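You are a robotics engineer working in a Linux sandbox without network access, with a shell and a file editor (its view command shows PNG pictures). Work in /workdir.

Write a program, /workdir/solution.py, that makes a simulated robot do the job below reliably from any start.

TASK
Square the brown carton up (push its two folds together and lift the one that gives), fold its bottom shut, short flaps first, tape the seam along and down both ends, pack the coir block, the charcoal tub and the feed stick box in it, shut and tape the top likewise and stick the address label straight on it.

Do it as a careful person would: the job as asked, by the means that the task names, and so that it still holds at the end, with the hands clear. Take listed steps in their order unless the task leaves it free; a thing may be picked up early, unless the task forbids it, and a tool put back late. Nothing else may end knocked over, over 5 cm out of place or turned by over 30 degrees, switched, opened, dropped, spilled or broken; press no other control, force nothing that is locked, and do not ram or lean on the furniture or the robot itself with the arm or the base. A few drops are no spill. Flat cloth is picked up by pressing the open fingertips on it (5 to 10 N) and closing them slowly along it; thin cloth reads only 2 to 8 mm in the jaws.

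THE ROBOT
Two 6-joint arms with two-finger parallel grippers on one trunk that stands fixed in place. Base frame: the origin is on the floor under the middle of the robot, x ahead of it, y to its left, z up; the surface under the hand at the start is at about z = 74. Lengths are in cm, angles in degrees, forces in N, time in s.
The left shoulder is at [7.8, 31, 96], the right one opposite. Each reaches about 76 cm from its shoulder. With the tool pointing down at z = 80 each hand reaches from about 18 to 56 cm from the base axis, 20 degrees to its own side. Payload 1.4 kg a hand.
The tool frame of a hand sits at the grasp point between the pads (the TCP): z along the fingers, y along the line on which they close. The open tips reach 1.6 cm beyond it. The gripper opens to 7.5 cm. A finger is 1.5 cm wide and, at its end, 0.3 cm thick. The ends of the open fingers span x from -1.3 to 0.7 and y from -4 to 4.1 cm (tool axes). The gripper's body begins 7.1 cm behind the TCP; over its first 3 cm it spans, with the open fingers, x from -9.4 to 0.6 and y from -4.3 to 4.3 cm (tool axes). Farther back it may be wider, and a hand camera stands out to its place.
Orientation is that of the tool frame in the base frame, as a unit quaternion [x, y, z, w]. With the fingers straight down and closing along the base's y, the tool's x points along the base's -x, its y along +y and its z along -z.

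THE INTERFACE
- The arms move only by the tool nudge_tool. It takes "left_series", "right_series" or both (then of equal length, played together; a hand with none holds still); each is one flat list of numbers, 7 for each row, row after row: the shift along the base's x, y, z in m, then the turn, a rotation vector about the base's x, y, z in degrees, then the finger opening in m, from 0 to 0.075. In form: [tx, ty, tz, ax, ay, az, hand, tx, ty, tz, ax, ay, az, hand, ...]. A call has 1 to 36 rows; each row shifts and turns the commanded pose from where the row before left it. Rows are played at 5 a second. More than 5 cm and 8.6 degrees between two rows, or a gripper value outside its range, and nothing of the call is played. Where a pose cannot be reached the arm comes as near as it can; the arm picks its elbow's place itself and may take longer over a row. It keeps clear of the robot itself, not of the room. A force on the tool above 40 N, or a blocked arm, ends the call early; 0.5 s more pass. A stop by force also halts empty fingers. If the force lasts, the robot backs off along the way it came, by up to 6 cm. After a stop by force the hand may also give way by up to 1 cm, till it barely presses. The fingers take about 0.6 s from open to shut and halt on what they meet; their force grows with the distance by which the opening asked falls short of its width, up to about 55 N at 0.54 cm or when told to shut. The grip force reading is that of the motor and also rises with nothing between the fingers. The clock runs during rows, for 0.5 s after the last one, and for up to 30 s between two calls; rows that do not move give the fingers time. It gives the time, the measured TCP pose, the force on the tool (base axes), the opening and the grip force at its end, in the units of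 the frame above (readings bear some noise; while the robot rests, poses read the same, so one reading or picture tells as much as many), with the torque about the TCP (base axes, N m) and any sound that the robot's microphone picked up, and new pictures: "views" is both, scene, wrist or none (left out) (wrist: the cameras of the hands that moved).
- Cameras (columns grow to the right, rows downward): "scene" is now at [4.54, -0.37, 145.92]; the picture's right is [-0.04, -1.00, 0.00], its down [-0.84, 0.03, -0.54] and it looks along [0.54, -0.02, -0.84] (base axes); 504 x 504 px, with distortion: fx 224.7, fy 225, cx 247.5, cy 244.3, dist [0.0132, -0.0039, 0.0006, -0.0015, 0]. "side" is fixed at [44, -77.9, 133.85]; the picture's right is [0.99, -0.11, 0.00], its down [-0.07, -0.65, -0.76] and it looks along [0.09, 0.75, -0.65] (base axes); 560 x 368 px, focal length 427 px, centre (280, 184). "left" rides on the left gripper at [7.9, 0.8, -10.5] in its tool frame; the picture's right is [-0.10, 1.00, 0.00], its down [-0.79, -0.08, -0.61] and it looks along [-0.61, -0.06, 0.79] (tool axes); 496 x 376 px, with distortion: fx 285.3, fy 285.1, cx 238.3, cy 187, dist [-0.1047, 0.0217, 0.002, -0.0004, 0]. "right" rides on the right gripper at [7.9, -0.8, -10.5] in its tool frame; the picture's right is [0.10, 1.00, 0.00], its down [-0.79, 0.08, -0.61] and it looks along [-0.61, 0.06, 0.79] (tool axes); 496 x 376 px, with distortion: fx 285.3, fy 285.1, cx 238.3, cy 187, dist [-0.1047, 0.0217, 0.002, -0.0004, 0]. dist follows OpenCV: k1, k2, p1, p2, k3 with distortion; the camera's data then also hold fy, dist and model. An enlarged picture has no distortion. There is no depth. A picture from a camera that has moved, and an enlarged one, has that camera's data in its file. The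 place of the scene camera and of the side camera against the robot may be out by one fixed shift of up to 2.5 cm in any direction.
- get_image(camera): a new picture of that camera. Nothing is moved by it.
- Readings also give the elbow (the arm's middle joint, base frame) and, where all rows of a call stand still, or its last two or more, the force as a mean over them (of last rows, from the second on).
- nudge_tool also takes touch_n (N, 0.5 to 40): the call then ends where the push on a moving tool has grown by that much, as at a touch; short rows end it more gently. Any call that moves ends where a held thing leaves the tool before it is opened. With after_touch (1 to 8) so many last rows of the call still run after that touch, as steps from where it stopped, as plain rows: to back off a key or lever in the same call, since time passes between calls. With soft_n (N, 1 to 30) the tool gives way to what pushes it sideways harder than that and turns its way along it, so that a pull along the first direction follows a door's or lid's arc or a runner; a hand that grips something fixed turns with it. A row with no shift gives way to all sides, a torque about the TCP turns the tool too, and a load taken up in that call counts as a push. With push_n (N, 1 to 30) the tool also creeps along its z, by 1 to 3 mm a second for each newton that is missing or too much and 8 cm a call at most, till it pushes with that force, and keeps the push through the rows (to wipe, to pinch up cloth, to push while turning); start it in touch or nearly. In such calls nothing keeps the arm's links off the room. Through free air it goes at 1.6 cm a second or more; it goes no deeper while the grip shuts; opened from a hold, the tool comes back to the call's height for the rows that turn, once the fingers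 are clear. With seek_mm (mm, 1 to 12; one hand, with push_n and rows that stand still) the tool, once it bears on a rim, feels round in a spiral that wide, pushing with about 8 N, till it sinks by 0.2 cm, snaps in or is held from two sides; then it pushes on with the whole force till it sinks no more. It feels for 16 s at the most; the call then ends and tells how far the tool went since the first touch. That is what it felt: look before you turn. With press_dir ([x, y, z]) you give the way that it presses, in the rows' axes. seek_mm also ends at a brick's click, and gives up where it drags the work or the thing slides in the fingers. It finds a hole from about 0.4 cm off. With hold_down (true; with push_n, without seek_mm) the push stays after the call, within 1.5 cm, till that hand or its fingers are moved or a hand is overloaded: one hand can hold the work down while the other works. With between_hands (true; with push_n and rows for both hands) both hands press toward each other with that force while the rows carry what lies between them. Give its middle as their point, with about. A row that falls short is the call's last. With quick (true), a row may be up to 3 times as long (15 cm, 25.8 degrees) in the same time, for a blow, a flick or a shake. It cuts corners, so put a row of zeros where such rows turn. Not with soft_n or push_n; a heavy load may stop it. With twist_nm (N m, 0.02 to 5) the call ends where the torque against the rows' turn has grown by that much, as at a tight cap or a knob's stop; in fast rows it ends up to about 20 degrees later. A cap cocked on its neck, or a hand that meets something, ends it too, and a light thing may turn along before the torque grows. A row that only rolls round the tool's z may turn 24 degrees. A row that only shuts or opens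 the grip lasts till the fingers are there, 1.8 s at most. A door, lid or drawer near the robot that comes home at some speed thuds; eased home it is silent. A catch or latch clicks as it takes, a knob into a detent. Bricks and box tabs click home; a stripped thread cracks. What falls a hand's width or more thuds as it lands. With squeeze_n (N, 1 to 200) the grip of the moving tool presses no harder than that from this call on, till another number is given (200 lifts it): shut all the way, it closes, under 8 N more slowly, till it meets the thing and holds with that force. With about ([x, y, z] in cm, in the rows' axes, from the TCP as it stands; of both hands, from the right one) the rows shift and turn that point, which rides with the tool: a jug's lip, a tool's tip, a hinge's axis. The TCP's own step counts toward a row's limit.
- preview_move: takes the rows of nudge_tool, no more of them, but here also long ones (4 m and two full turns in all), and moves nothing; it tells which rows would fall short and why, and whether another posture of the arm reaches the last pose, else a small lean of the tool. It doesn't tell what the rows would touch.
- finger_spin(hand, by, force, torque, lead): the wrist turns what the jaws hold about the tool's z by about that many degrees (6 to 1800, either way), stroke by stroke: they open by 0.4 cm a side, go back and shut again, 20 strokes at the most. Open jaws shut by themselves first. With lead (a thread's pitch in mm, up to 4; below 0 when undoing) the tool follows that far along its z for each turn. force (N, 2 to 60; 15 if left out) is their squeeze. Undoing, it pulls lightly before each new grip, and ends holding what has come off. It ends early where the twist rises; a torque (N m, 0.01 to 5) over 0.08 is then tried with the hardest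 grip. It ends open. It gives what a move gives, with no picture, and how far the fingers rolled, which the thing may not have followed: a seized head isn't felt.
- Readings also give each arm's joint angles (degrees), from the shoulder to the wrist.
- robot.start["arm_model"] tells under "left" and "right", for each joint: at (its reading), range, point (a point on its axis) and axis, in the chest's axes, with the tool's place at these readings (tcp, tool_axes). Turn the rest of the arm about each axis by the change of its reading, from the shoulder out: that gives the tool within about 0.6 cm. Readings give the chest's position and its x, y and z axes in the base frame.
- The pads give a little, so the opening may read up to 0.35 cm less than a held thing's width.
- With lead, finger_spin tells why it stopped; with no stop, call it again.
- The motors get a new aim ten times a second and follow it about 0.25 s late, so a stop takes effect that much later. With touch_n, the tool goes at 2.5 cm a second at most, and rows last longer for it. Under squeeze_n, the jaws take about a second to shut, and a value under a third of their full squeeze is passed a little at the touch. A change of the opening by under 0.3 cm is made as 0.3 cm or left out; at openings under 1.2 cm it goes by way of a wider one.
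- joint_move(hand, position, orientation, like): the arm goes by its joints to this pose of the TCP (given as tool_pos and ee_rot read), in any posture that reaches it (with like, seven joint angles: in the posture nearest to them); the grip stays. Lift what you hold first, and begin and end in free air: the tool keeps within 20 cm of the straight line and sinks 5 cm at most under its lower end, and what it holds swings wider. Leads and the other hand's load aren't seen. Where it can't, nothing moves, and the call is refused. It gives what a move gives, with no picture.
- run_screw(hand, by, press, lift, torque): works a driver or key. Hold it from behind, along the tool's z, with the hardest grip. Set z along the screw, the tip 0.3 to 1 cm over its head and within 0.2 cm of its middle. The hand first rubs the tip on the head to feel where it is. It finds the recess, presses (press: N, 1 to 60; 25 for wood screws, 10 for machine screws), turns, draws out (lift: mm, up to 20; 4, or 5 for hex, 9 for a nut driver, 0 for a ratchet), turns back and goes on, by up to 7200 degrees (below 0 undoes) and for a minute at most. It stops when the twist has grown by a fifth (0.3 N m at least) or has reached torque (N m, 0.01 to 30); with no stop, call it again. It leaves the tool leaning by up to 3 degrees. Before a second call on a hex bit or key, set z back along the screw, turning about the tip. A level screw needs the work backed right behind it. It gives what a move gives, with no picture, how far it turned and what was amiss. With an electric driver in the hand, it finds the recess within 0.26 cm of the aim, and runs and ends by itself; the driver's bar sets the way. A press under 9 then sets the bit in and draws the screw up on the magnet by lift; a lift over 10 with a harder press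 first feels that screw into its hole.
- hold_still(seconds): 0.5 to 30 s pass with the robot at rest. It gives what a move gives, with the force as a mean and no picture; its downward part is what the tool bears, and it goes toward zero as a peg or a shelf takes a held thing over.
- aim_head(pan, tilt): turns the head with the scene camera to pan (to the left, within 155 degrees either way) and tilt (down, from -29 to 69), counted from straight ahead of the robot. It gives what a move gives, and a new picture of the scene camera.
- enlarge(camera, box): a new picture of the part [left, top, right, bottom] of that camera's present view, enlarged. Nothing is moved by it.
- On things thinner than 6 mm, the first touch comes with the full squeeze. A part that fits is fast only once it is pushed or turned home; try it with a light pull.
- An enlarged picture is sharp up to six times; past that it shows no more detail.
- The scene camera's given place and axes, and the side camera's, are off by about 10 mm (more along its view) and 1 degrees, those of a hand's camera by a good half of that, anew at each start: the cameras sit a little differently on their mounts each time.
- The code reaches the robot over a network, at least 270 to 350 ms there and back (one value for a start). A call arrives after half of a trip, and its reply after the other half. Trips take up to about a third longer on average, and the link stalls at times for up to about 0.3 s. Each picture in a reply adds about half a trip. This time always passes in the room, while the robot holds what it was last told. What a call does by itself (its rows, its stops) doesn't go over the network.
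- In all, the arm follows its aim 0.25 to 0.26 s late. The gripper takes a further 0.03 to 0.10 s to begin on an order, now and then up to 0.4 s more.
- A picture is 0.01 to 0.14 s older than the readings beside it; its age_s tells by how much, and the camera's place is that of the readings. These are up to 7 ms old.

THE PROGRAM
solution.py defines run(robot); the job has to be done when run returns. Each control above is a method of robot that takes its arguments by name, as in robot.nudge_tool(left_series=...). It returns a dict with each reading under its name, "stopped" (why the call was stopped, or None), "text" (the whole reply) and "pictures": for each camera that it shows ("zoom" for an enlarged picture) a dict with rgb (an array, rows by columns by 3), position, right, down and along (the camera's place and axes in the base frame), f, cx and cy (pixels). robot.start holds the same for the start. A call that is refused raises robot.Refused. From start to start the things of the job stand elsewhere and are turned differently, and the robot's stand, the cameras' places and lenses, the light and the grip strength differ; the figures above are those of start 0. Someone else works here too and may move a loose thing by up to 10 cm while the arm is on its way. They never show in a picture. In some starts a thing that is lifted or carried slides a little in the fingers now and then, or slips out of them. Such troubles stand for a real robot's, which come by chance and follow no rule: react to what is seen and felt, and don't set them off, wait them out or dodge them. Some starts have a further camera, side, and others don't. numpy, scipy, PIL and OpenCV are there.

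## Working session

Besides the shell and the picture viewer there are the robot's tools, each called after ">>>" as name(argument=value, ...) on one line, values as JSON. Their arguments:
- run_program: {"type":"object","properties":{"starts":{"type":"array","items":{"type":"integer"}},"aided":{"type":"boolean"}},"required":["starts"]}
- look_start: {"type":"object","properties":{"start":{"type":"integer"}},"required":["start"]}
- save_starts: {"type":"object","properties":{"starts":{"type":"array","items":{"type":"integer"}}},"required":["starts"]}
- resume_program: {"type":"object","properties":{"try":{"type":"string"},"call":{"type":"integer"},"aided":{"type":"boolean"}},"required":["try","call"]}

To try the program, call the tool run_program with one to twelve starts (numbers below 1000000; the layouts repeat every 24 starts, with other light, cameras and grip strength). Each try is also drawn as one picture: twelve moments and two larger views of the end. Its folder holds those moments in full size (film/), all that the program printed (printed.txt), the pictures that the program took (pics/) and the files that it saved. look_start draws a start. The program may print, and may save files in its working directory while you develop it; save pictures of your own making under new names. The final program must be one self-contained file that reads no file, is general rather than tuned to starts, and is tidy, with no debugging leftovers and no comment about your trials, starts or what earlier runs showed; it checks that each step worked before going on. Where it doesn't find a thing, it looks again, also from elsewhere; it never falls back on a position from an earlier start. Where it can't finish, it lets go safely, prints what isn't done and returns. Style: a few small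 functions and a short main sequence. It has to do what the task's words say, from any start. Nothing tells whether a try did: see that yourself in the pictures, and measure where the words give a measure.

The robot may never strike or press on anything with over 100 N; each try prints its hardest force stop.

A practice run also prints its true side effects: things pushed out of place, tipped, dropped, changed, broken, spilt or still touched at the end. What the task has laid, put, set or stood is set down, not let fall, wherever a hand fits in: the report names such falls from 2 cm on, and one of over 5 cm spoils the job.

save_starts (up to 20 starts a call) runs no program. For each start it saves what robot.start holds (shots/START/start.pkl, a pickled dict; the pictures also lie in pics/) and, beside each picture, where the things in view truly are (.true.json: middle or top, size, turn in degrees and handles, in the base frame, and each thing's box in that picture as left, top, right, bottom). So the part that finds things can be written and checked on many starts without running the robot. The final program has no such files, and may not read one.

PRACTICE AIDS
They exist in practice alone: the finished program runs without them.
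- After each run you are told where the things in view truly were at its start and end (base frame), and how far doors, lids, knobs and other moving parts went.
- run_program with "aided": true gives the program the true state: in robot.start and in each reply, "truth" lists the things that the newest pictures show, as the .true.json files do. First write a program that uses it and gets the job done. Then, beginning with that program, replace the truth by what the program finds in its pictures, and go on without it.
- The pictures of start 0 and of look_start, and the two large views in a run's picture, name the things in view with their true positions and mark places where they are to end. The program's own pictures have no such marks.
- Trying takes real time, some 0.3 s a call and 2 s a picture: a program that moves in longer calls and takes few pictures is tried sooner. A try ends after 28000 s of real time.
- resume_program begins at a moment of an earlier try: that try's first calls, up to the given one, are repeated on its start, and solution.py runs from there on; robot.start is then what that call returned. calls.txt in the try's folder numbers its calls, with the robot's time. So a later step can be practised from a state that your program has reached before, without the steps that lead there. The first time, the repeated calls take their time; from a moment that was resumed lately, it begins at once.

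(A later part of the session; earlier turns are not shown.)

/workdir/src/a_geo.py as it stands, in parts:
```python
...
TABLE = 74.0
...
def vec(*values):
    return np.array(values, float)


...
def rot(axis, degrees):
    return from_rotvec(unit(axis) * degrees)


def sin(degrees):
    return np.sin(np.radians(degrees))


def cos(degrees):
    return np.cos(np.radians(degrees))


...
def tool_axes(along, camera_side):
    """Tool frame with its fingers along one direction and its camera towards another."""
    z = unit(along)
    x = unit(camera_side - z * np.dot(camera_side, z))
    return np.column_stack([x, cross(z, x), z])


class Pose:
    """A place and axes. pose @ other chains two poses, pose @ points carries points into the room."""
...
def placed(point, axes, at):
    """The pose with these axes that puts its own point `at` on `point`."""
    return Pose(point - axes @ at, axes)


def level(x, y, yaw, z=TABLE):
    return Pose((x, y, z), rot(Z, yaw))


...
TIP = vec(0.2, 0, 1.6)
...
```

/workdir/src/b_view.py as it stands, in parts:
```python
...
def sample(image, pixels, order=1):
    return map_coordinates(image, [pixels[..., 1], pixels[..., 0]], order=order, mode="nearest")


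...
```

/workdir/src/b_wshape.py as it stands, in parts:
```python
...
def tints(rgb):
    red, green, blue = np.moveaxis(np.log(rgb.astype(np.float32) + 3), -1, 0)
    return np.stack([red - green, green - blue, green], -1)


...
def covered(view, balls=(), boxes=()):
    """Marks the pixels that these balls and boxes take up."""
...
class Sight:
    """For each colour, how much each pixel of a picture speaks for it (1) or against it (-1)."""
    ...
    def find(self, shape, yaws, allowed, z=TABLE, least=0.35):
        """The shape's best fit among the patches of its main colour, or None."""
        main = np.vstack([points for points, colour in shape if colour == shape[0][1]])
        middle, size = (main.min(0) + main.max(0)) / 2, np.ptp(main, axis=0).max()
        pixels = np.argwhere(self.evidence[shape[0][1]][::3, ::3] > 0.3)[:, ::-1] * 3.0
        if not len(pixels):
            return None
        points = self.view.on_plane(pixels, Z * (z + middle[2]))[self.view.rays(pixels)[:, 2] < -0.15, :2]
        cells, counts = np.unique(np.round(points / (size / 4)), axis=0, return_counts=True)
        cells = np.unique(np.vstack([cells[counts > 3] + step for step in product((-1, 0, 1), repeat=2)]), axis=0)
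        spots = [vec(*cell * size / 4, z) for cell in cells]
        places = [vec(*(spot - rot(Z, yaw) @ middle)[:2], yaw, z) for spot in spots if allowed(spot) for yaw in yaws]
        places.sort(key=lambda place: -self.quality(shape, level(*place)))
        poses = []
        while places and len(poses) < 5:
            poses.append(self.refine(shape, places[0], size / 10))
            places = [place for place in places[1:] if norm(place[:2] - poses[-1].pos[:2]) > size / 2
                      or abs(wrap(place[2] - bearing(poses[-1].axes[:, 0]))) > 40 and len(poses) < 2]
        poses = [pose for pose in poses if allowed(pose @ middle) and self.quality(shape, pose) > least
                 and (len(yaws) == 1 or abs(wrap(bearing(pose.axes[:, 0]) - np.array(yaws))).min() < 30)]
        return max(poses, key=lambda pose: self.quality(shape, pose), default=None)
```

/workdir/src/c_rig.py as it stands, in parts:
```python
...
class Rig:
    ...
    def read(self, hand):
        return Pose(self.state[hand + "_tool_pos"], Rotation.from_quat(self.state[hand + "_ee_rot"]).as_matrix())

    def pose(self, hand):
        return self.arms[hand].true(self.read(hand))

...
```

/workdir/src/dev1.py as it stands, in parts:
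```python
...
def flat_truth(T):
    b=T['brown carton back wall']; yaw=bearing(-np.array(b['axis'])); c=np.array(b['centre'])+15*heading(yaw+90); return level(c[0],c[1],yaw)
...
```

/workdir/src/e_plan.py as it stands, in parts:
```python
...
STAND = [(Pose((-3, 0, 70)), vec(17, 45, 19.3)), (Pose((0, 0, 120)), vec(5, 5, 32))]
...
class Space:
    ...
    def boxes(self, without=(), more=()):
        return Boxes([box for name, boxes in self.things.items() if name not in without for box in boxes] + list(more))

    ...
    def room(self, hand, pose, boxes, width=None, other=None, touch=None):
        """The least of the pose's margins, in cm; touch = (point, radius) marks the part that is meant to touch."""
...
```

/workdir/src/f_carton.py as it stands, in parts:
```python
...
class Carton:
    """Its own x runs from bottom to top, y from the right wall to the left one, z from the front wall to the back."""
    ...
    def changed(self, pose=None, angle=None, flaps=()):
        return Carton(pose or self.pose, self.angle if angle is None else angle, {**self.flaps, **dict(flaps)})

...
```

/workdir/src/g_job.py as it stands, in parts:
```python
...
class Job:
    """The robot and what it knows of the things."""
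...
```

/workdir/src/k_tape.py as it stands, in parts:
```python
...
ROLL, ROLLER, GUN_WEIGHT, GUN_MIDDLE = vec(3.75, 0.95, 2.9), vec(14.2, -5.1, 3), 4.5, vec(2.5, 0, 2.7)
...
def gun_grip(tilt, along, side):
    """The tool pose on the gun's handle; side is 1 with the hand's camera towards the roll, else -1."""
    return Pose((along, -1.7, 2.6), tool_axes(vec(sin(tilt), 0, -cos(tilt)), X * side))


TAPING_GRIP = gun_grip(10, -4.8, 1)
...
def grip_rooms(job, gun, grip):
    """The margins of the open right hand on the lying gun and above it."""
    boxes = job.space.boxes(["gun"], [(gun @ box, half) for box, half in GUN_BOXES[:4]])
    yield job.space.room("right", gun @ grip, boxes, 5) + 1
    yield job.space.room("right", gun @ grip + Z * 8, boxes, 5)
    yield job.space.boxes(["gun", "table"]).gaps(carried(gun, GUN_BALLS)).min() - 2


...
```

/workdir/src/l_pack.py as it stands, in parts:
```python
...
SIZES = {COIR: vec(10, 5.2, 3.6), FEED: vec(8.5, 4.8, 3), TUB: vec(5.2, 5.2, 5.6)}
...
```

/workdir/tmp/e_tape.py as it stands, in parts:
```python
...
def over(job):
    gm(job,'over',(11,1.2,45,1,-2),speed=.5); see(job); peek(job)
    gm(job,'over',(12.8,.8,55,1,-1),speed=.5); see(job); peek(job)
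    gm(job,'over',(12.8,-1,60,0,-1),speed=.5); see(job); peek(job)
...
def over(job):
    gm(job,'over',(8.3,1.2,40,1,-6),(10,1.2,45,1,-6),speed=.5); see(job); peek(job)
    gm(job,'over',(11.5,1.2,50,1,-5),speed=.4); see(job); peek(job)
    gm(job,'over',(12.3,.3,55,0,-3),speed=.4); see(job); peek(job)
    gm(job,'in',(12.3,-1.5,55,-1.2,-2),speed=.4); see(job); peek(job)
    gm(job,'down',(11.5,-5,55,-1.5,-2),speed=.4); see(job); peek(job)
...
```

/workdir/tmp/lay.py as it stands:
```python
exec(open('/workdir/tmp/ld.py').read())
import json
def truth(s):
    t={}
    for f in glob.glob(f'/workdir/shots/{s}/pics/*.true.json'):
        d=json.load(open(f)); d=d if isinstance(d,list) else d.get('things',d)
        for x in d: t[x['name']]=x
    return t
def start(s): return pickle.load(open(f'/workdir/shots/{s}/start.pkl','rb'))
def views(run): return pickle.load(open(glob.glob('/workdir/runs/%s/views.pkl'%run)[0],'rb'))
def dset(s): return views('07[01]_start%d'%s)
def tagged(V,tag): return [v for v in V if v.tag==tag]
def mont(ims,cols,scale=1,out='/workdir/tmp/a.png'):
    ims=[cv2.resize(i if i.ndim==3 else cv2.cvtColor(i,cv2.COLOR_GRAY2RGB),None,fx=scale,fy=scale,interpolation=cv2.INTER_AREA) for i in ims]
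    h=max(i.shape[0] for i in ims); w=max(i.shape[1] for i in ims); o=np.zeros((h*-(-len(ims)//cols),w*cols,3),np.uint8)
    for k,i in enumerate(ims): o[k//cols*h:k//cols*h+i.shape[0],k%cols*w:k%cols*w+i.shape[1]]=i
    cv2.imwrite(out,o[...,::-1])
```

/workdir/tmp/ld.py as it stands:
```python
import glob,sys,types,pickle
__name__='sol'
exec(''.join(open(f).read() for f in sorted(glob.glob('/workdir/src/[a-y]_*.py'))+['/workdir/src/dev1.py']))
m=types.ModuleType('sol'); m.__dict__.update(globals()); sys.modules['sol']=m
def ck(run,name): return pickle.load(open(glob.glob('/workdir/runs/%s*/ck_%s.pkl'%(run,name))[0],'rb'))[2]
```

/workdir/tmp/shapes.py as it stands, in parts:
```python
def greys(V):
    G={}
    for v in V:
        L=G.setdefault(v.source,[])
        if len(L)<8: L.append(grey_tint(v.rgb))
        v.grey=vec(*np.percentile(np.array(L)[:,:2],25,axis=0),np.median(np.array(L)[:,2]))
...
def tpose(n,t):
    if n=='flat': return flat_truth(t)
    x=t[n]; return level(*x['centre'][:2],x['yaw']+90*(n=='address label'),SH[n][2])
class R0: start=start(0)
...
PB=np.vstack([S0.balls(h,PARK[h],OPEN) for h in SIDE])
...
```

```bash
cd /workdir; sed -i 's/while places and len(poses) < 5/while places and len(poses) < 8/' src/b_wshape.py; cat > tmp/t2.py <<'E'
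exec(open('/workdir/tmp/lay.py').read()); exec(open('/workdir/tmp/shapes.py').read())
def table_edge(sight, flat):
    xs=np.arange(15,flat.pos[0],0.25)
    points=np.array([[(x,y,TABLE) for y in np.arange(-55,10)] for x in xs])
    pixels=sight.view.pixels(points)
    bright=sample(tints(sight.view.rgb)[...,2]-sight.view.grey[2],pixels).clip(-1,0)
    plain=(sample(sight.evidence['plain'],pixels)>0)&~sample(covered(sight.view,boxes=STAND[:1]),pixels,0)
    share=plain.mean(1)
    return xs[np.argmax(np.convolve(share>0.2,np.ones(8),'valid')==8)], share
def find_poster(sight, edge):
    bright=cv2.GaussianBlur(tints(sight.view.rgb)[...,2],(0,0),.7)
    line=np.array([(0,y,0) for y in np.linspace(-19,19,40)])
    def step(pose):
        before,behind=(sight.view.pixels(pose@(line+X*d)) for d in (-.7,.9))
        return ((sample(bright,behind)-sample(bright,before)).clip(-.15,.15)*(sample(sight.evidence['plain'],before)>0)*(sample(sight.evidence['plain'],behind)>0)).mean()
    poses=[level(x,y,yaw) for x in np.arange(edge+32,edge+56,.6) for y in range(-30,16,5) for yaw in np.arange(-36,37,2)]
    best=max(poses,key=step); return best,step(best)
import time
ims=[]
for s in range(24):
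    V=dset(s); greys(V); v=V[1]; t=truth(s); si=Sight(v,covered(v,PB)); t0=time.time()
    e,sh=table_edge(si,flat_truth(t)); P,q=find_poster(si,e); print(s,e,P,'%.2f %.1fs'%(q,time.time()-t0),'flat',flat_truth(t))
    im=v.rgb.copy()
    cv2.polylines(im,[v.pixels([(e,-60,74),(e,20,74)]).astype(np.int32)],False,(255,0,0),1)
    cv2.polylines(im,[v.pixels(P@np.array([(0,-21,0),(0,21,0),(29.7*sin(20),21,29.7*cos(20)),(29.7*sin(20),-21,29.7*cos(20))])).astype(np.int32)],True,(255,0,0),1); ims.append(im[:420,:400])
mont(ims,6,.65)
E
python tmp/t2.py
```

```text
0 29.5 P(83.7,-15.0,74.0;18) 0.15 1.5s flat P(45.3,-13.7,74.0;-3)
1 24.25 P(70.1,-25.0,74.0;0) 0.15 1.5s flat P(43.0,-14.5,74.0;0)
2 24.5 P(75.1,-10.0,74.0;-10) 0.15 1.5s flat P(37.1,-8.8,74.0;-2)
3 29.5 P(78.9,-15.0,74.0;8) 0.15 1.6s flat P(46.3,-4.6,74.0;3)
4 24.5 P(73.3,-20.0,74.0;-10) 0.15 1.5s flat P(45.4,-17.8,74.0;-2)
5 19.5 P(71.9,-5.0,74.0;8) 0.15 1.5s flat P(37.6,-7.4,74.0;23)
6 21.75 P(69.4,-20.0,74.0;0) 0.15 1.5s flat P(43.1,-13.5,74.0;2)
7 29.5 P(82.5,-20.0,74.0;-6) 0.15 1.5s flat P(44.2,-25.7,74.0;37)
8 28.75 P(71.0,-30.0,74.0;4) 0.15 1.5s flat P(40.7,-21.9,74.0;21)
9 19.5 P(65.3,-5.0,74.0;-4) 0.14 1.6s flat P(33.4,-18.0,74.0;23)
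10 25.0 P(74.4,-15.0,74.0;10) 0.15 1.5s flat P(38.0,-12.9,74.0;-7)
11 24.5 P(72.7,-25.0,74.0;12) 0.15 1.5s flat P(37.3,-18.7,74.0;9)
12 29.5 P(78.9,-15.0,74.0;-8) 0.15 1.5s flat P(49.7,-8.8,74.0;-30)
13 19.75 P(66.8,-20.0,74.0;-6) 0.15 1.5s flat P(29.4,-17.4,74.0;10)
14 25.75 P(73.4,-20.0,74.0;-12) 0.15 1.5s flat P(38.9,-15.9,74.0;20)
15 24.75 P(70.0,-15.0,74.0;0) 0.15 1.5s flat P(43.0,-9.5,74.0;0)
16 34.75 P(79.9,-20.0,74.0;0) 0.14 1.5s flat P(48.8,-15.9,74.0;10)
17 17.0 P(62.2,-15.0,74.0;2) 0.15 1.5s flat P(33.6,-8.3,74.0;-26)
18 24.5 P(74.5,-20.0,74.0;-12) 0.15 1.6s flat P(42.9,-15.6,74.0;26)
19 25.0 P(73.2,-10.0,74.0;-6) 0.15 1.5s flat P(42.1,-14.3,74.0;9)
20 36.5 P(81.7,-20.0,74.0;-10) 0.15 1.5s flat P(45.1,-15.0,74.0;16)
21 34.25 P(80.6,-30.0,74.0;0) 0.15 1.5s flat P(53.0,-24.5,74.0;0)
22 29.75 P(76.2,-25.0,74.0;-10) 0.15 1.5s flat P(40.2,-20.9,74.0;6)
23 34.25 P(84.8,-25.0,74.0;-6) 0.15 1.5s flat P(53.0,-24.0,74.0;5)
```

View /workdir/tmp/a.png

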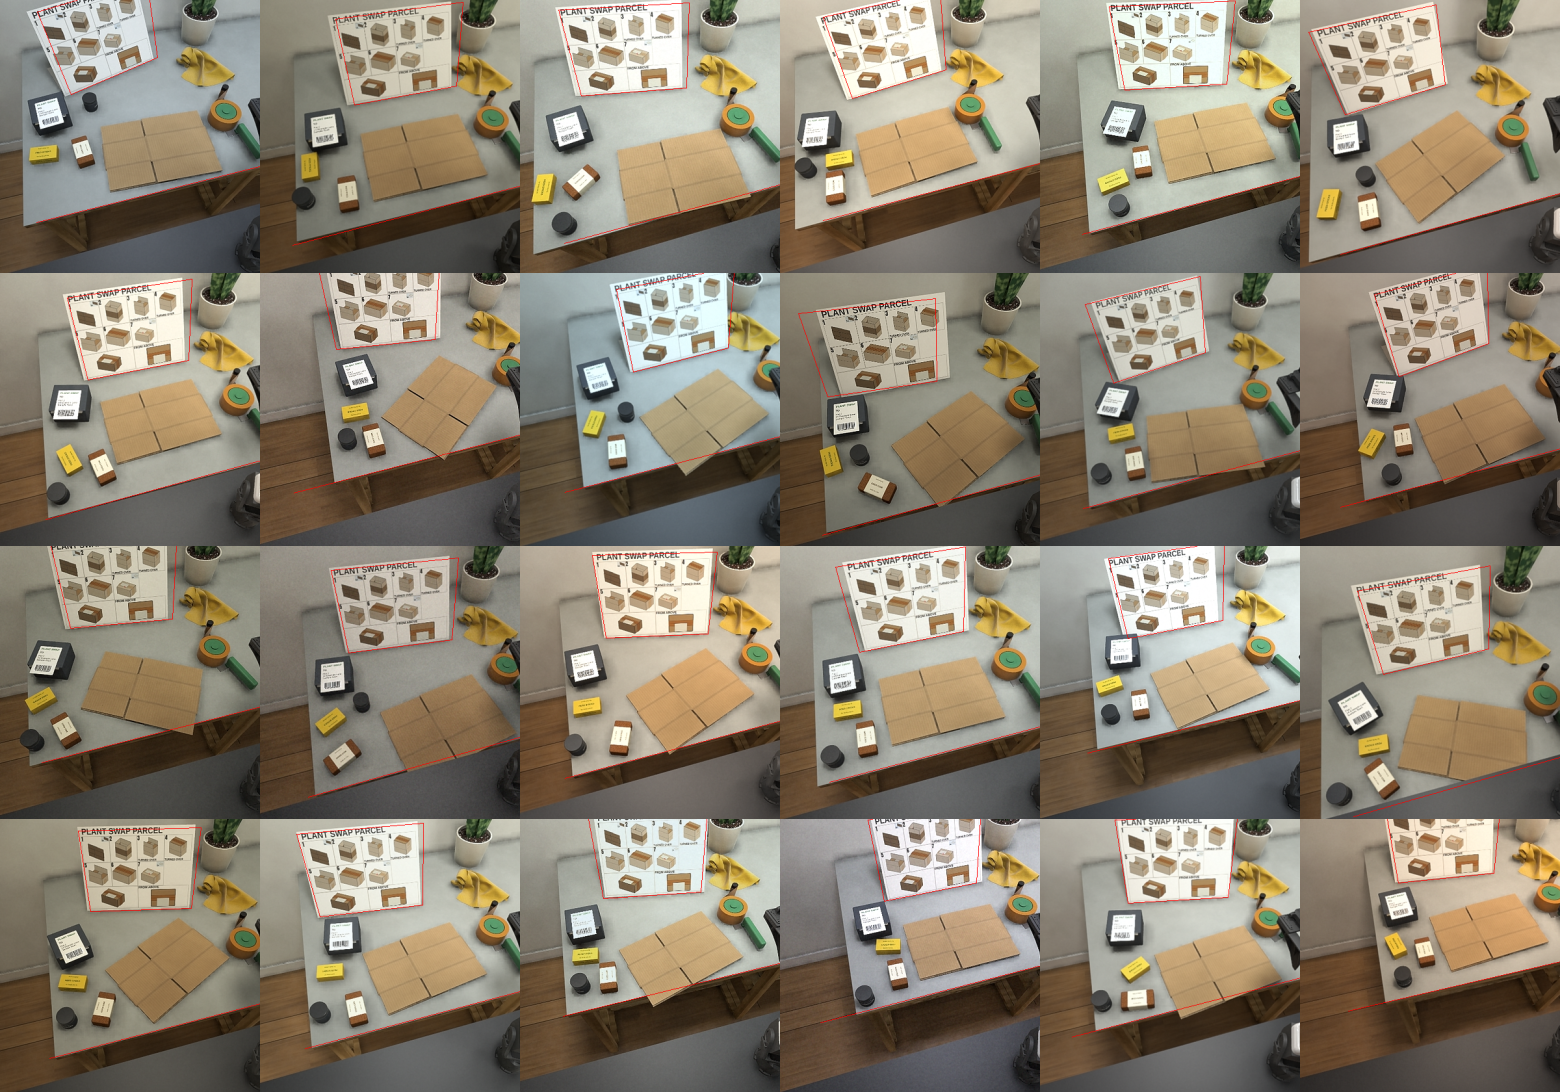

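```bash
cd /workdir
cat > tmp/t3.py <<'E'
exec(open('/workdir/tmp/lay.py').read()); exec(open('/workdir/tmp/shapes.py').read())
S=S0
def rooms(F):
    c=Carton(F); B=lambda th,sl=0,wo=():S.boxes([],c.changed(pose=F@Pose((0,sl,0)),angle=th).boxes(wo))
    def tipp(p,A,at=TIP): return placed(F@vec(*p),F.axes@A,at)
    out=[]
    best=-9
    for lean,sd in product((32,40),(-.15,-.4)):
        p=tipp((-12.3,0,.4),tool_axes(vec(sin(lean),sd,-cos(lean)),Y)); best=max(best,min(S.room('left',p,B(th),0,touch=(p@TIP,4)) for th in (2,45,85)))
    out.append(best); best=-9
    for t in (-15,0,15,30):
        RA=rot(Y,-t)@tool_axes(vec(0,sin(8),-cos(8)),-X)
        best=max(best,min(S.room('right',p,B(th),0,touch=(p@TIP,6)) for th in (2,45,85) for p in [tipp((-3,-11-15*cos(th)-.6,max(.15,15*sin(th)-.3-th/70)),RA)]))
    out.append(best); best=-9
    sl=lambda th:-8*np.clip((th-32)/63,0,1)
    for t in (0,.3,.6):
        LA=lambda th:tool_axes(vec(t,0,0)+rot(X,-np.interp(th,(40,90,110),(20,40,50)))@-Z,-X)
        best=max(best,min(S.room('left',p,B(th,sl(th)),0,touch=(p@TIP,6)) for th in (32,70,90,108) for p in [tipp((-1,11.1+.3/sin(th)-.9/np.tan(np.radians(th))+sl(th),1.3),LA(th))]))
    out.append(best); best=-9
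    for t in (-15,0,15,30):
        RA=rot(Y,-t)@tool_axes(vec(0,sin(40),-cos(40)),-X); UP=TIP+vec(0,1.5,0)*np.sign(RA[1,1]); over=lambda th:np.interp(th,(35,50,70,90,110),(4,3.3,2.5,2,1.5))
        best=max(best,min(S.room('right',p,S.boxes(),3) for th in (32,70,90,108,142) for p in [tipp((-1,-11-15*cos(th)+over(th)+sl(th),.7+15*sin(th)),RA,UP)]))
    out.append(best); return out
for yaw in (-25,-10,0,10,25,37):
    print('yaw',yaw)
    for x in (34,38,42,46,50,54):
        print('  x',x,' | '.join(' '.join('%4.1f'%r for r in rooms(level(x,y,yaw))) for y in (-5,-10,-15,-20,-25)))
E
python tmp/t3.py
```

```text
yaw -25
  x 34 -4.3 -2.0  1.0  0.3 | -4.3 -2.0  1.0  0.3 | -4.3 -1.8  1.0  0.3 | -4.3 -2.7  0.9  0.3 | -4.3 -1.0  0.9  1.8
  x 38 -0.6  1.3  1.0  2.8 | -0.6  1.3  1.0  2.8 | -0.6  1.3  0.9  2.8 | -0.6  1.3  0.9  2.8 | -0.6  1.3  0.9  1.7
  x 42  1.2  2.0  1.0  6.4 |  1.2  2.0  0.9  6.4 |  1.2  2.0  0.9  4.6 |  1.2  2.0  0.9  3.7 |  1.2  2.4  0.4  4.1
  x 46  2.5  3.0  0.9  6.6 |  2.5  3.0  0.9  6.6 |  2.5  3.0  0.9  6.6 |  2.5  3.0  0.4  5.8 |  2.5  3.0  0.4  6.2
  x 50  2.5  3.0  0.9  6.6 |  2.5  3.0  0.4  6.7 |  2.5  3.0  0.4  6.7 |  2.5  3.0  0.4  6.7 |  2.5  3.0 -1.0  6.7
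  x 54  2.5  3.0  0.4  6.7 |  2.5  3.0  0.4  6.7 |  2.5  3.0  0.4  6.7 |  2.5  3.0 -1.3  6.7 |  2.5  3.0 -3.5  6.7
yaw -10
  x 34 -4.7  1.3  1.0  5.3 | -4.7  1.3  1.0  3.8 | -4.7  1.3  1.0  2.6 | -4.7  1.3  1.0  3.0 | -4.7  3.0  1.0  2.9
  x 38 -2.9  3.0  1.0  6.5 | -2.9  3.0  1.0  6.1 | -2.9  3.0  1.0  4.4 | -2.9  3.0  1.0  4.5 | -2.9  3.0  0.9  5.0
  x 42  0.9  3.0  1.0  6.7 |  0.9  3.0  1.0  6.7 |  0.9  3.0  1.0  6.7 |  0.9  3.0  0.9  6.7 |  0.9  3.0  0.9  6.4
  x 46  1.8  3.0  1.0  6.7 |  2.1  3.0  1.0  6.7 |  2.1  3.0  0.9  6.7 |  2.1  3.0  0.9  6.7 |  2.1  3.0  0.4  6.7
  x 50  2.5  3.0  0.9  6.7 |  2.5  3.0  0.9  6.7 |  2.5  3.0  0.9  6.7 |  2.5  3.0  0.4  6.7 |  2.1  3.0  0.4  6.7
  x 54  2.5  3.0  0.9  6.7 |  2.5  3.0  0.9  6.7 |  2.5  3.0  0.4  6.7 |  2.5  3.0  0.4  6.7 |  2.1  3.0 -0.7  4.5
yaw 0
  x 34 -5.2  3.0  1.0  6.0 | -5.2  3.0  1.0  5.2 | -5.2  3.0  1.0  5.2 | -5.2  3.0  1.0  3.5 | -1.6  3.0  1.0  3.3
  x 38 -3.6  3.0  1.0  6.7 | -3.6  3.0  1.0  6.7 | -3.6  3.0  1.0  6.7 | -3.6  3.0  1.0  5.7 | -1.7  3.0  1.0  3.6
  x 42  0.3  3.0  1.0  6.7 |  0.3  3.0  1.0  6.7 |  0.3  3.0  1.0  6.7 |  0.3  3.0  1.0  5.9 |  0.3  3.0  0.9  3.6
  x 46  1.9  3.0  1.0  6.7 |  2.0  3.0  1.0  6.7 |  2.1  3.0  1.0  6.7 |  1.8  3.0  0.9  5.8 |  1.9  3.0  0.9  3.4
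  x 50  2.5  3.0  1.0  6.7 |  2.5  3.0  0.9  6.7 |  2.5  3.0  0.9  6.7 |  2.1  3.0  0.9  4.5 |  1.3  3.0  0.4  2.0
  x 54  2.5  3.0  0.9  6.7 |  2.5  3.0  0.9  5.9 |  2.5  3.0  0.9  4.1 |  2.1  3.0  0.4  2.0 |  0.1  3.0  0.4 -0.3
yaw 10
  x 34 -4.7  3.0  1.0  6.6 | -4.7  3.0  1.0  6.2 | -4.7  3.0  1.0  5.5 | -1.5  3.0  1.0  3.4 | -0.5  3.0  1.0  1.4
  x 38 -3.0  3.0  1.0  6.7 | -3.0  3.0  1.0  6.7 | -3.0  3.0  1.0  5.5 | -1.8  3.0  1.0  3.3 | -0.7  3.0  1.0  1.1
  x 42  0.9  3.0  1.0  6.7 |  0.9  3.0  1.0  6.7 |  0.9  3.0  1.0  5.2 |  0.2  3.0  1.0  2.9 | -1.0  3.0  1.0  0.3
  x 46  2.5  3.0  1.0  6.7 |  2.5  3.0  1.0  6.5 |  1.9  3.0  1.0  4.5 |  1.9  3.0  1.0  2.0 | -1.6  3.0  0.9 -1.5
  x 50  2.5  3.0  1.0  5.1 |  2.5  3.0  1.0  3.7 |  2.1  3.0  1.0  2.0 |  1.5  3.0  0.9 -0.3 | -2.3  3.0  0.7 -2.6
  x 54  2.5  3.0  1.0  2.1 |  2.5  3.0  0.9  0.9 |  2.1  3.0  0.9 -0.8 |  0.4  3.0  0.9 -2.7 | -3.3  3.0  0.4 -4.9
yaw 25
  x 34 -5.4  3.0  1.0  6.3 | -5.4  3.0  1.0  4.2 | -2.9  3.0  1.0  2.2 | -2.1  3.0  1.0  0.1 | -6.1  3.0  1.0 -2.2
  x 38 -1.6  3.0  1.0  5.4 | -1.6  3.0  1.0  3.4 | -2.6  3.0  1.0  1.3 | -2.3  3.0  1.0 -1.1 | -6.3  3.0  1.0 -5.6
  x 42  1.2  3.0  1.0  3.8 |  0.9  3.0  1.0  2.0 |  0.9  3.0  1.0 -0.5 | -2.8  3.0  1.0 -4.4 | -6.7  3.0  1.0 -5.1
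  x 46  2.5  3.0  1.0  0.8 |  2.1  3.0  1.0 -1.9 |  0.4  3.0  1.0 -3.0 | -3.4  3.0  1.0 -3.9 | -7.3  2.5  1.0 -5.6
  x 50  2.1  3.0  1.0 -2.3 |  2.1  3.0  1.0 -3.4 | -0.6  3.0  1.0 -4.8 | -4.3  1.7  1.0 -6.4 | -8.2 -0.2  0.9 -8.3
  x 54  2.1  2.1  1.0 -5.3 |  2.1  1.4  1.0 -6.4 | -1.6  0.2  1.0 -7.7 | -5.4 -1.2  0.9 -9.0 | -9.0 -3.0  0.4 -9.0
yaw 37
  x 34 -0.3  3.0 -0.3  2.7 | -3.0  3.0 -0.3  0.8 | -2.4  3.0 -0.3 -1.1 | -6.4  3.0 -0.3 -3.5 | -9.0  3.0 -0.3 -6.7
  x 38 -0.6  3.0  1.0  0.7 | -1.7  3.0  1.0 -1.4 | -2.7  3.0  1.0 -4.9 | -6.7  3.0  1.0 -5.8 | -9.0  3.0  1.0 -6.4
  x 42  1.5  3.0  1.0 -2.5 |  0.7  3.0  1.0 -3.6 | -3.3  3.0  1.0 -4.5 | -7.2  3.0  1.0 -5.3 | -9.0  1.1  1.0 -6.8
  x 46  2.1  3.0  1.0 -4.7 | -0.2  2.6  1.0 -5.5 | -4.0  1.5  1.0 -6.6 | -7.9  0.1  1.0 -8.0 | -9.0 -1.7  1.0 -9.0
  x 50  2.1  0.1  1.0 -7.8 | -1.2 -0.5  1.0 -8.5 | -5.0 -1.5  1.0 -9.0 | -8.8 -2.9  1.0 -9.0 | -9.0 -4.5  1.0 -9.0
  x 54  0.9 -3.0  1.0 -9.0 | -2.5 -3.6  1.0 -9.0 | -6.1 -4.6  1.0 -9.0 | -9.0 -5.8  1.0 -9.0 | -9.0 -7.4 -0.5 -9.0
```

```bash
cd /workdir; cat > tmp/t3.py <<'E'
exec(open('/workdir/tmp/lay.py').read()); exec(open('/workdir/tmp/shapes.py').read())
job=Job(R0)
grips = [gun_grip(tilt, along, -1) for along in (-5, -6.5) for tilt in range(10, 51, 10)]
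job.space.things['x']=[(Pose((200,0,0)),vec(1,1,1))]
for yaw in (40,50,60,70):
    print('yaw',yaw,' y=-48..-72')
    for x in (32,36,40,44,48,52,56):
        o=[]
        for y in range(-48,-73,-4):
            p=placed(vec(x,y,76.9),rot(Z,yaw),ROLL)
            o.append('%4.1f %4.1f'%(min(grip_rooms(job,p,TAPING_GRIP)),max(min(grip_rooms(job,p,g)) for g in grips)))
        print('  x',x,' | '.join(o))
for s in range(24):
    V=dset(s); t=truth(s); [t.update(x.truth) for x in V]; g=tpose('green tape gun',t)
    print(s,'roll',(g@ROLL)[:2],'yaw',t['green tape gun']['yaw'],'flat',flat_truth(t),'label',tpose('address label',t),*[n[:4]+str(tpose(n,t).pos[:2].round()) for n in SIZES])
E
python tmp/t3.py
```

```text
yaw 40  y=-48..-72
  x 32  2.0  2.0 |  2.0  2.0 |  2.0  2.0 |  2.0  1.9 |  2.0  1.9 | -1.0  0.9 | -4.0 -1.9
  x 36  2.0  2.1 |  2.0  2.0 |  2.0  2.0 |  2.0  2.0 |  1.0  1.7 | -1.9 -0.9 | -4.9 -3.2
  x 40  2.0  2.1 |  2.0  2.1 |  2.0  2.0 |  2.0  2.0 | -0.3  0.5 | -3.1 -2.1 | -6.0 -4.7
  x 44  2.0  2.1 |  2.0  2.1 |  2.0  2.1 |  1.0  1.1 | -1.7 -1.3 | -4.5 -3.8 | -7.3 -6.4
  x 48  2.0  2.1 |  2.0  2.1 |  1.7  1.7 | -0.8 -0.9 | -3.4 -3.3 | -6.0 -5.7 | -8.7 -8.2
  x 52  2.0  2.1 |  2.0  2.1 | -0.3 -0.0 | -2.7 -2.7 | -5.1 -5.2 | -7.7 -7.7 | -10.3 -10.1
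  x 56  1.8  2.1 | -0.3  0.9 | -2.4 -1.7 | -4.7 -4.4 | -7.1 -7.0 | -9.5 -9.6 | -12.1 -12.1
yaw 50  y=-48..-72
  x 32  2.0  1.9 |  2.0  1.8 |  2.0  1.7 |  2.0  1.6 |  0.1  1.3 | -2.9 -0.0 | -5.9 -2.9
  x 36  2.0  2.0 |  2.0  2.0 |  2.0  1.9 |  1.8  1.8 | -1.1  1.2 | -3.9 -1.5 | -6.9 -4.2
  x 40  2.0  2.0 |  2.0  2.0 |  2.0  2.0 |  0.4  1.7 | -2.4 -1.0 | -5.2 -3.1 | -8.0 -5.7
  x 44  2.0  2.1 |  2.0  2.0 |  1.3  1.8 | -1.2 -0.1 | -3.9 -2.5 | -6.6 -4.9 | -9.4 -7.4
  x 48  2.0  2.1 |  1.8  1.8 | -0.6 -0.1 | -3.0 -2.2 | -5.6 -4.5 | -8.2 -6.8 | -10.9 -9.3
  x 52  1.8  1.8 | -0.3 -0.4 | -2.6 -2.5 | -4.9 -4.5 | -7.4 -6.6 | -9.9 -8.9 | -12.6 -11.2
  x 56 -0.6 -0.4 | -2.6 -2.6 | -4.7 -4.8 | -7.0 -6.9 | -9.4 -8.9 | -11.8 -11.1 | -14.3 -13.3
yaw 60  y=-48..-72
  x 32  2.0  1.7 |  2.0  1.3 |  2.0  0.8 |  1.3  0.2 | -1.6 -0.4 | -4.5 -1.6 | -7.5 -3.7
  x 36  2.0  1.8 |  2.0  1.7 |  2.0  1.3 | -0.1  1.0 | -2.9  0.2 | -5.7 -2.4 | -8.6 -5.1
  x 40  2.0  1.9 |  2.0  1.8 |  1.1  1.7 | -1.6  0.9 | -4.3 -1.5 | -7.1 -4.1 | -9.9 -6.7
  x 44  2.0  2.0 |  1.7  1.9 | -1.0  1.1 | -3.3 -1.2 | -5.9 -3.5 | -8.6 -5.9 | -11.3 -8.4
  x 48  1.9  1.9 | -0.4  0.7 | -2.7 -1.2 | -5.1 -3.3 | -7.6 -5.5 | -10.2 -7.9 | -12.9 -10.3
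  x 52 -0.6 -0.1 | -2.6 -1.8 | -4.8 -3.6 | -7.1 -5.6 | -9.5 -7.7 | -12.0 -10.0 | -14.6 -12.3
  x 56 -2.9 -2.7 | -4.9 -4.3 | -7.0 -6.1 | -9.2 -8.0 | -11.5 -10.0 | -14.0 -12.2 | -16.4 -14.4
yaw 70  y=-48..-72
  x 32  2.0  0.6 |  2.0 -0.2 |  2.0 -1.0 | -0.6 -1.6 | -3.1 -2.1 | -6.0 -2.6 | -8.9 -4.4
  x 36  2.0  1.3 |  2.0  0.6 |  1.0 -0.2 | -1.7 -0.8 | -4.4 -1.7 | -7.2 -3.2 | -10.1 -5.8
  x 40  2.0  1.7 |  1.7  1.3 | -1.3  0.6 | -3.3 -0.1 | -6.0 -2.4 | -8.7 -4.9 | -11.5 -7.5
  x 44  2.0  1.8 | -0.3  1.6 | -2.6  0.1 | -5.1 -2.1 | -7.7 -4.4 | -10.3 -6.8 | -13.0 -9.3
  x 48 -0.2  1.3 | -2.4 -0.4 | -4.7 -2.2 | -7.0 -4.3 | -9.5 -6.5 | -12.1 -8.8 | -14.7 -11.2
  x 52 -2.6 -1.2 | -4.7 -2.8 | -6.8 -4.7 | -9.1 -6.6 | -11.5 -8.7 | -13.9 -10.9 | -16.5 -13.2
  x 56 -5.1 -3.9 | -7.0 -5.5 | -9.1 -7.2 | -11.3 -9.1 | -13.6 -11.0 | -15.9 -13.2 | -18.4 -15.4
0 roll [ 50.55 -47.73] yaw 5.0 flat P(45.3,-13.7,74.0;-3) label P(62.9,12.0,81.5;7) coir[49.  4.] feed[51. 16.] char[68. -2.]
1 roll [ 48.37 -48.99] yaw 4.0 flat P(43.0,-14.5,74.0;0) label P(54.5,7.0,81.5;0) coir[34.  3.] feed[46. 13.] char[35. 15.]
2 roll [ 49.47 -40.89] yaw 12.0 flat P(37.1,-8.8,74.0;-2) label P(57.8,14.6,81.5;7) coir[41. 14.] feed[42. 24.] char[29. 19.]
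3 roll [ 56.03 -36.08] yaw 1.0 flat P(46.3,-4.6,74.0;3) label P(57.6,18.4,81.5;-9) coir[39. 15.] feed[48. 13.] char[47. 24.]
4 roll [ 48.57 -53.15] yaw -15.0 flat P(45.4,-17.8,74.0;-2) label P(55.8,4.0,81.5;-26) coir[42. -0.] feed[38. 10.] char[29.  9.]
5 roll [ 44.35 -41.35] yaw -9.0 flat P(37.6,-7.4,74.0;23) label P(52.9,14.2,81.5;-1) coir[29. 11.] feed[34. 22.] char[40. 10.]
6 roll [ 42.25 -49.83] yaw 5.0 flat P(43.1,-13.5,74.0;2) label P(51.5,8.1,81.5;-14) coir[30.  1.] feed[35. 10.] char[24. 14.]
7 roll [ 54.17 -60.32] yaw -1.0 flat P(44.2,-25.7,74.0;37) label P(62.2,-5.1,81.5;6) coir[39. -5.] feed[51. -2.] char[41.  2.]
8 roll [ 52.33 -57.51] yaw 10.0 flat P(40.7,-21.9,74.0;21) label P(63.6,3.3,81.5;6) coir[37.  2.] feed[49.  8.] char[50. -4.]
9 roll [ 44.76 -51.48] yaw -11.0 flat P(33.4,-18.0,74.0;23) label P(50.4,8.6,81.5;-3) coir[28.  3.] feed[39. 16.] char[38.  6.]
10 roll [ 49.33 -45.46] yaw 6.0 flat P(38.0,-12.9,74.0;-7) label P(55.9,6.2,81.5;-26) coir[34.  3.] feed[46.  6.] char[33. 13.]
11 roll [ 48.85 -58.43] yaw 5.0 flat P(37.3,-18.7,74.0;9) label P(56.0,2.8,81.5;-20) coir[40. -1.] feed[41.  9.] char[29.  4.]
12 roll [ 53.64 -43.23] yaw 13.0 flat P(49.7,-8.8,74.0;-30) label P(61.0,14.3,81.5;-21) coir[37. 12.] feed[50. 18.] char[36. 21.]
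13 roll [ 44.18 -51.98] yaw -2.0 flat P(29.4,-17.4,74.0;10) label P(53.6,7.9,81.5;-6) coir[28.  9.] feed[40. 11.] char[44.  0.]
14 roll [ 48.88 -50.54] yaw 8.0 flat P(38.9,-15.9,74.0;20) label P(57.8,9.7,81.5;2) coir[32.  3.] feed[45. 12.] char[32. 16.]
15 roll [ 48.37 -43.99] yaw 4.0 flat P(43.0,-9.5,74.0;0) label P(54.5,12.0,81.5;0) coir[34.  8.] feed[45. 12.] char[31. 18.]
16 roll [ 57.94 -46.48] yaw 19.0 flat P(48.8,-15.9,74.0;10) label P(66.7,5.4,81.5;-7) coir[46.  3.] feed[56. 12.] char[44. 12.]
17 roll [ 36.13 -43.28] yaw 1.0 flat P(33.6,-8.3,74.0;-26) label P(44.6,15.0,81.5;22) coir[24. 11.] feed[34. 12.] char[23. 22.]
18 roll [ 46.55 -50.63] yaw 5.0 flat P(42.9,-15.6,74.0;26) label P(57.1,8.7,81.5;14) coir[35.  2.] feed[46. 10.] char[34. 13.]
19 roll [ 49.23 -50.68] yaw 1.0 flat P(42.1,-14.3,74.0;9) label P(57.1,3.8,81.5;-9) coir[32.  4.] feed[47. 10.] char[33. 14.]
20 roll [ 60.11 -47.22] yaw 2.0 flat P(45.1,-15.0,74.0;16) label P(63.4,8.7,81.5;1) coir[43.  4.] feed[54. 10.] char[43. 13.]
21 roll [ 58.37 -58.99] yaw 4.0 flat P(53.0,-24.5,74.0;0) label P(64.5,-3.0,81.5;0) coir[44. -7.] feed[56. -6.] char[38.  4.]
22 roll [ 53.58 -53.11] yaw 15.0 flat P(40.2,-20.9,74.0;6) label P(60.4,-0.5,81.5;-12) coir[35. -0.] feed[46. -2.] char[37. 10.]
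23 roll [ 60.51 -59.41] yaw -4.0 flat P(53.0,-24.0,74.0;5) label P(66.6,-2.1,81.5;4) coir[48. -7.] feed[54.  2.] char[40.  1.]
```

```bash
cd /workdir; for r in 031 032 033; do echo == $r; cut -c1-170 runs/${r}*/printed.txt | head -42; done; grep -h -m3 -A1 "truth" runs/069*/calls.txt | cut -c1-200 | head; head -5 runs/069*/calls.txt | cut -c1-200
```

```text
== 031
table r tip [ -2.95 -27.29   0.1 ] cmd [ -2.95 -27.29   0.1 ] F [-0. -0.  2.] stopped in row 7 (right hand): the force
table l tip [-13.79   0.12   0.11] cmd [-13.79   0.12   0.11] F [ 1. -2.  1.] stopped in row 16 (left hand): the force
hold l tip [-12.31   0.14  -0.14] cmd [-14.55   1.76  -2.66] F [-5. -1. 21.] 
push l tip [-12.28   0.03  -0.06] cmd [-14.54   0.33  -2.42] F [-4.  1. 20.] 
push r tip [ -3.1  -25.91   0.12] cmd [ -3.43 -23.98   0.39] F [ 2. -9.  3.] 
arc20 l tip [-12.25   0.05  -0.07] cmd [-14.54   0.33  -2.42] F [-3.  1. 19.] 
arc20 r tip [ -2.78 -25.01   4.83] cmd [ -3.41 -23.05   5.24] F [ 1. -6. -2.] 
    carton [ 45.58 -13.57  74.07] u [ 1.   -0.06  0.  ] v [ 0.06  1.   -0.  ] ang 20.1  err 0.07
arc38 l tip [-12.25   0.05  -0.07] cmd [-14.54   0.33  -2.42] F [-4.  2. 20.] 
arc38 r tip [ -2.78 -22.72   8.96] cmd [ -3.33 -20.82   9.36] F [ 1. -7.  2.] 
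    carton [ 45.58 -13.57  74.1 ] u [ 1.   -0.06  0.  ] v [ 0.06  1.   -0.  ] ang 38.3  err 0.06
arc55 l tip [-12.25   0.05  -0.07] cmd [-14.54   0.33  -2.42] F [-2.  2. 20.] 
arc55 r tip [ -2.8  -19.39  12.08] cmd [ -3.23 -17.65  12.43] F [ 3. -5.  4.] 
    carton [ 45.58 -13.56  74.07] u [ 1.   -0.06  0.  ] v [ 0.06  1.   -0.  ] ang 56.1  err 0.06
   released carton [ 45.61 -13.57  74.12] u [ 1.   -0.06  0.  ] v [0.06 1.   0.  ] ang 19.5  err 0.07
-- ease done, call 54, t 155
sq l tip [-1.17 10.71  0.3 ] cmd [-0.99  9.37  0.54] F [-2.  7.  2.] 
sq r tip [ -1.19 -26.89   2.91] cmd [ -1.35 -25.56   3.06] F [ 1. -6.  1.] 
sq45 l tip [-1.26  8.73  0.05] cmd [-1.07  6.6   0.57] F [4. 6. 7.] 
sq45 r tip [ -1.14 -25.77   8.35] cmd [ -1.35 -25.08   8.58] F [-0. -1. -1.] 
    carton [ 45.41 -15.77  74.08] u [ 1.   -0.05 -0.  ] v [0.05 1.   0.  ] ang 41.7  err 0.09
sq70 l tip [-1.47  8.43 -0.15] cmd [-1.19  4.05  0.56] F [ 0. 19. 22.] 
sq70 r tip [ -1.24 -23.36  11.7 ] cmd [ -1.3  -22.66  12.01] F [ 2. -3. -0.] 
    carton [ 45.36 -15.84  74.7 ] u [ 1.   -0.05  0.  ] v [ 0.05  1.   -0.05] ang 51.3  err 0.09
  !! call 64 ['stops so far: 1, the hardest at 42 N', 'stopped in row 3 (left hand): the force on the tool passed its limit at 42 N (the readings are from after the stop)
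sq90 l tip [-1.44  8.71 -0.02] cmd [-1.44  8.71 -0.02] F [0. 2. 4.] stopped in row 3 (left hand): the force 
sq90 r tip [ -1.09 -23.03  12.33] cmd [ -1.09 -23.03  12.33] F [ 0. -3.  1.] stopped in row 3 (left hand): the force 
    carton [ 45.33 -16.19  74.67] u [ 1.   -0.05  0.  ] v [ 0.05  1.   -0.05] ang 54.4  err 0.08
  !! call 67 ['stops so far: 2, the hardest at 46 N', 'stopped in row 7 (left hand): the force on the tool passed its limit at 46 N (the readings are from after the stop)
sq105 l tip [-1.51  8.68  0.03] cmd [-1.51  8.68  0.03] F [3. 4. 5.] stopped in row 7 (left hand): the force 
sq105 r tip [ -1.14 -20.01  12.87] cmd [ -1.14 -20.01  12.87] F [-1. -2.  2.] stopped in row 7 (left hand): the force 
    carton [ 45.28 -16.17  74.2 ] u [ 1.   -0.06 -0.01] v [ 0.06  1.   -0.01] ang 70.3  err 0.08
  !! call 69 ['stops so far: 3, the hardest at 52 N', 'stopped in row 7 (left hand): the force on the tool passed its limit at 52 N (the readings are from after the stop)
sq120 l tip [-1.52  8.07 -0.03] cmd [-1.52  8.07 -0.03] F [-0.  4.  4.] stopped in row 7 (left hand): the force 
sq120 r tip [ -1.29 -17.47  12.57] cmd [ -1.29 -17.47  12.57] F [ 1. -1. -2.] stopped in row 7 (left hand): the force 
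    carton [ 45.37 -16.53  74.22] u [ 1.   -0.06  0.  ] v [0.06 1.   0.  ] ang 84.6  err 0.08
  !! call 72 ['stops so far: 4, the hardest at 52 N', 'stopped in row 6 (left hand): the force on the tool passed its limit at 40 N (the readings are from after the stop)
   released carton [ 44.65 -18.36  74.05] u [ 0.99 -0.12  0.  ] v [ 0.12  0.99 -0.  ] ang 40.0 fb=1 ft=1 err 0.08
-- squeeze done, call 74, t 192
== 032
sq l tip [-0.51  9.39  0.44] cmd [-1.09  7.33  1.15] F [ 2. 14. 13.] 
sq r tip [ -0.94 -17.64  13.81] cmd [ -1.11 -14.91  12.98] F [ 3. -9. 22.] 
   held carton [ 45.88 -15.19  74.09] u [ 1.   -0.07  0.  ] v [ 0.07  1.   -0.  ] ang 72.7  err 0.09
   held carton [ 45.88 -15.45  74.07] u [ 1.   -0.07 -0.  ] v [ 0.07  1.   -0.  ] ang 73.9  err 0.08
   released carton [ 45.4  -16.68  74.07] u [ 1.   -0.04  0.  ] v [ 0.04  1.   -0.  ] ang 30.5  err 0.08
-- hold90 done, call 66, t 220
sq l tip [-1.26  7.91  0.57] cmd [-1.13  7.42  1.18] F [ 1.  0. -0.] 
sq r tip [ -1.18 -12.52  12.54] cmd [ -1.13 -12.09  12.61] F [-0. -2.  1.] 
   held carton [ 45.16 -20.08  74.25] u [ 1.   -0.03 -0.01] v [0.03 1.   0.01] ang 105.0  err 0.08
   left off carton [ 45.43 -18.37  74.06] u [ 1.   -0.04  0.  ] v [0.04 1.   0.  ] ang 110.7  err 0.07
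top r tip [-1.09 -4.8   8.6 ] cmd [-1.   -4.62  8.56] F [-0. -1.  1.] 
   top carton [ 45.66 -13.73  74.06] u [ 1.   -0.05 -0.  ] v [ 0.05  1.   -0.  ] ang 116.0  err 0.08
   released carton [ 45.73 -11.04  74.07] u [ 1.   -0.04  0.  ] v [0.04 1.   0.  ] ang 64.3  err 0.09
-- over140 done, call 81, t 253
  !! call 86 ['stops so far: 1, the hardest at 40 N', 'stopped in row 21 (left hand): the force on the tool passed its limit at 40 N (the readings are from after the stop
sq l tip [-0.73  6.02  0.22] cmd [-0.73  6.02  0.22] F [ 1. -1. -0.] stopped in row 21 (left hand): the force
sq r tip [ -0.92 -19.4   13.43] cmd [ -0.92 -19.4   13.43] F [ 1. -0.  1.] stopped in row 21 (left hand): the force
   held carton [ 45.4  -17.1   74.06] u [ 1.   -0.03  0.  ] v [0.03 1.   0.  ] ang 88.3  err 0.08
   left off carton [ 45.42 -16.39  74.07] u [ 1.   -0.03 -0.  ] v [ 0.03  1.   -0.  ] ang 110.0  err 0.08
top r tip [-0.93 -5.99  4.39] cmd [-1.   -6.    3.83] F [-1. -2.  7.] 
   top carton [45.93 -9.04 74.1 ] u [ 1.   -0.06 -0.  ] v [0.06 1.   0.  ] ang 132.0 bt=-1 err 0.07
   released carton [45.82 -8.05 74.06] u [ 1.   -0.05 -0.  ] v [0.05 1.   0.  ] ang 80.5 bt=-1 lt=1 err 0.08
-- over172 done, call 95, t 286
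== 033
table r tip [ -2.92 -27.23   0.14] cmd [ -2.92 -27.23   0.14] F [ 3. -1.  2.] stopped in row 7 (right hand): the force
table l tip [-13.75   0.08   0.08] cmd [-13.75   0.08   0.08] F [-1.  0.  1.] stopped in row 17 (left hand): the force
hold l tip [-12.31   0.18  -0.15] cmd [-14.55   1.76  -2.68] F [-5.  1. 22.] 
push l tip [-12.29   0.08  -0.07] cmd [-14.54   0.33  -2.44] F [-4.  1. 20.] 
push r tip [ -3.16 -25.96   0.09] cmd [ -3.43 -23.98   0.39] F [-2. -9.  5.] 
arc30 l tip [-12.25   0.1   -0.07] cmd [-14.54   0.33  -2.44] F [-3.  1. 20.] 
arc30 r tip [ -2.77 -24.18   6.66] cmd [ -3.32 -22.28   7.14] F [-0. -7. -0.] 
    carton [ 45.5  -13.58  74.09] u [ 1.   -0.05 -0.  ] v [0.05 1.   0.  ] ang 28.0  err 0.05
arc60 l tip [-12.25   0.1   -0.07] cmd [-14.54   0.33  -2.44] F [-3.  0. 20.] 
arc60 r tip [ -2.74 -19.72  11.83] cmd [ -3.11 -17.74  12.1 ] F [ 1. -7.  5.] 
    carton [ 45.5  -13.56  74.08] u [ 1.   -0.05  0.  ] v [ 0.05  1.   -0.  ] ang 54.6  err 0.06
arc85 l tip [-12.25   0.1   -0.07] cmd [-14.54   0.33  -2.44] F [-3.  1. 20.] 
arc85 r tip [ -3.06 -12.29  13.62] cmd [ -3.02 -11.55  13.71] F [-2. -3.  1.] 
    carton [ 45.5  -13.54  74.07] u [ 1.   -0.05  0.  ] v [0.05 1.   0.  ] ang 86.0  err 0.07
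   released carton [ 45.56 -13.55  74.1 ] u [ 1.   -0.05  0.  ] v [0.05 1.   0.  ] ang 31.6  err 0.07
-- ease done, call 54, t 158
at l tip [-0.99 11.04  1.39] cmd [-1.   11.21  1.3 ] F [-0. -0.  1.] 
at r tip [ -1.25 -22.19   7.64] cmd [ -1.   -21.92   7.9 ] F [ 4. -2. -1.] 
   at carton [ 45.56 -13.51  74.1 ] u [ 1.   -0.06  0.  ] v [0.06 1.   0.  ] ang 31.0  err 0.07
sq l tip [-1.23  3.65  0.99] cmd [-1.1   3.25  1.66] F [-1.  1.  1.] 
sq r tip [ -1.08 -13.8   14.71] cmd [ -1.06 -13.5   14.97] F [ 3. -3. -0.] 
   108 carton [ 45.2  -21.59  74.38] u [ 1.   -0.05  0.  ] v [ 0.05  1.   -0.03] ang 106.0  err 0.06
   left off carton [ 45.2  -21.2   74.08] u [ 1.   -0.05  0.  ] v [ 0.05  1.   -0.  ] ang 114.4  err 0.07
top r tip [-1.4  -6.52 10.21] cmd [-1.   -6.83  8.97] F [ 3. -5. 13.] 
   top carton [ 45.12 -19.14  74.06] u [ 1.   -0.09  0.  ] v [ 0.09  1.   -0.  ] ang 135.0  err 0.06
   released carton [ 45.23 -19.16  74.08] u [ 1.   -0.09 -0.  ] v [0.09 1.   0.  ] ang 85.8  err 0.08
-- square done, call 70, t 194
1 1.9 s nudge_tool
2 2.2 s enlarge
3 6.5 s nudge_tool
4 6.8 s get_image
5 10.9 s nudge_tool
```

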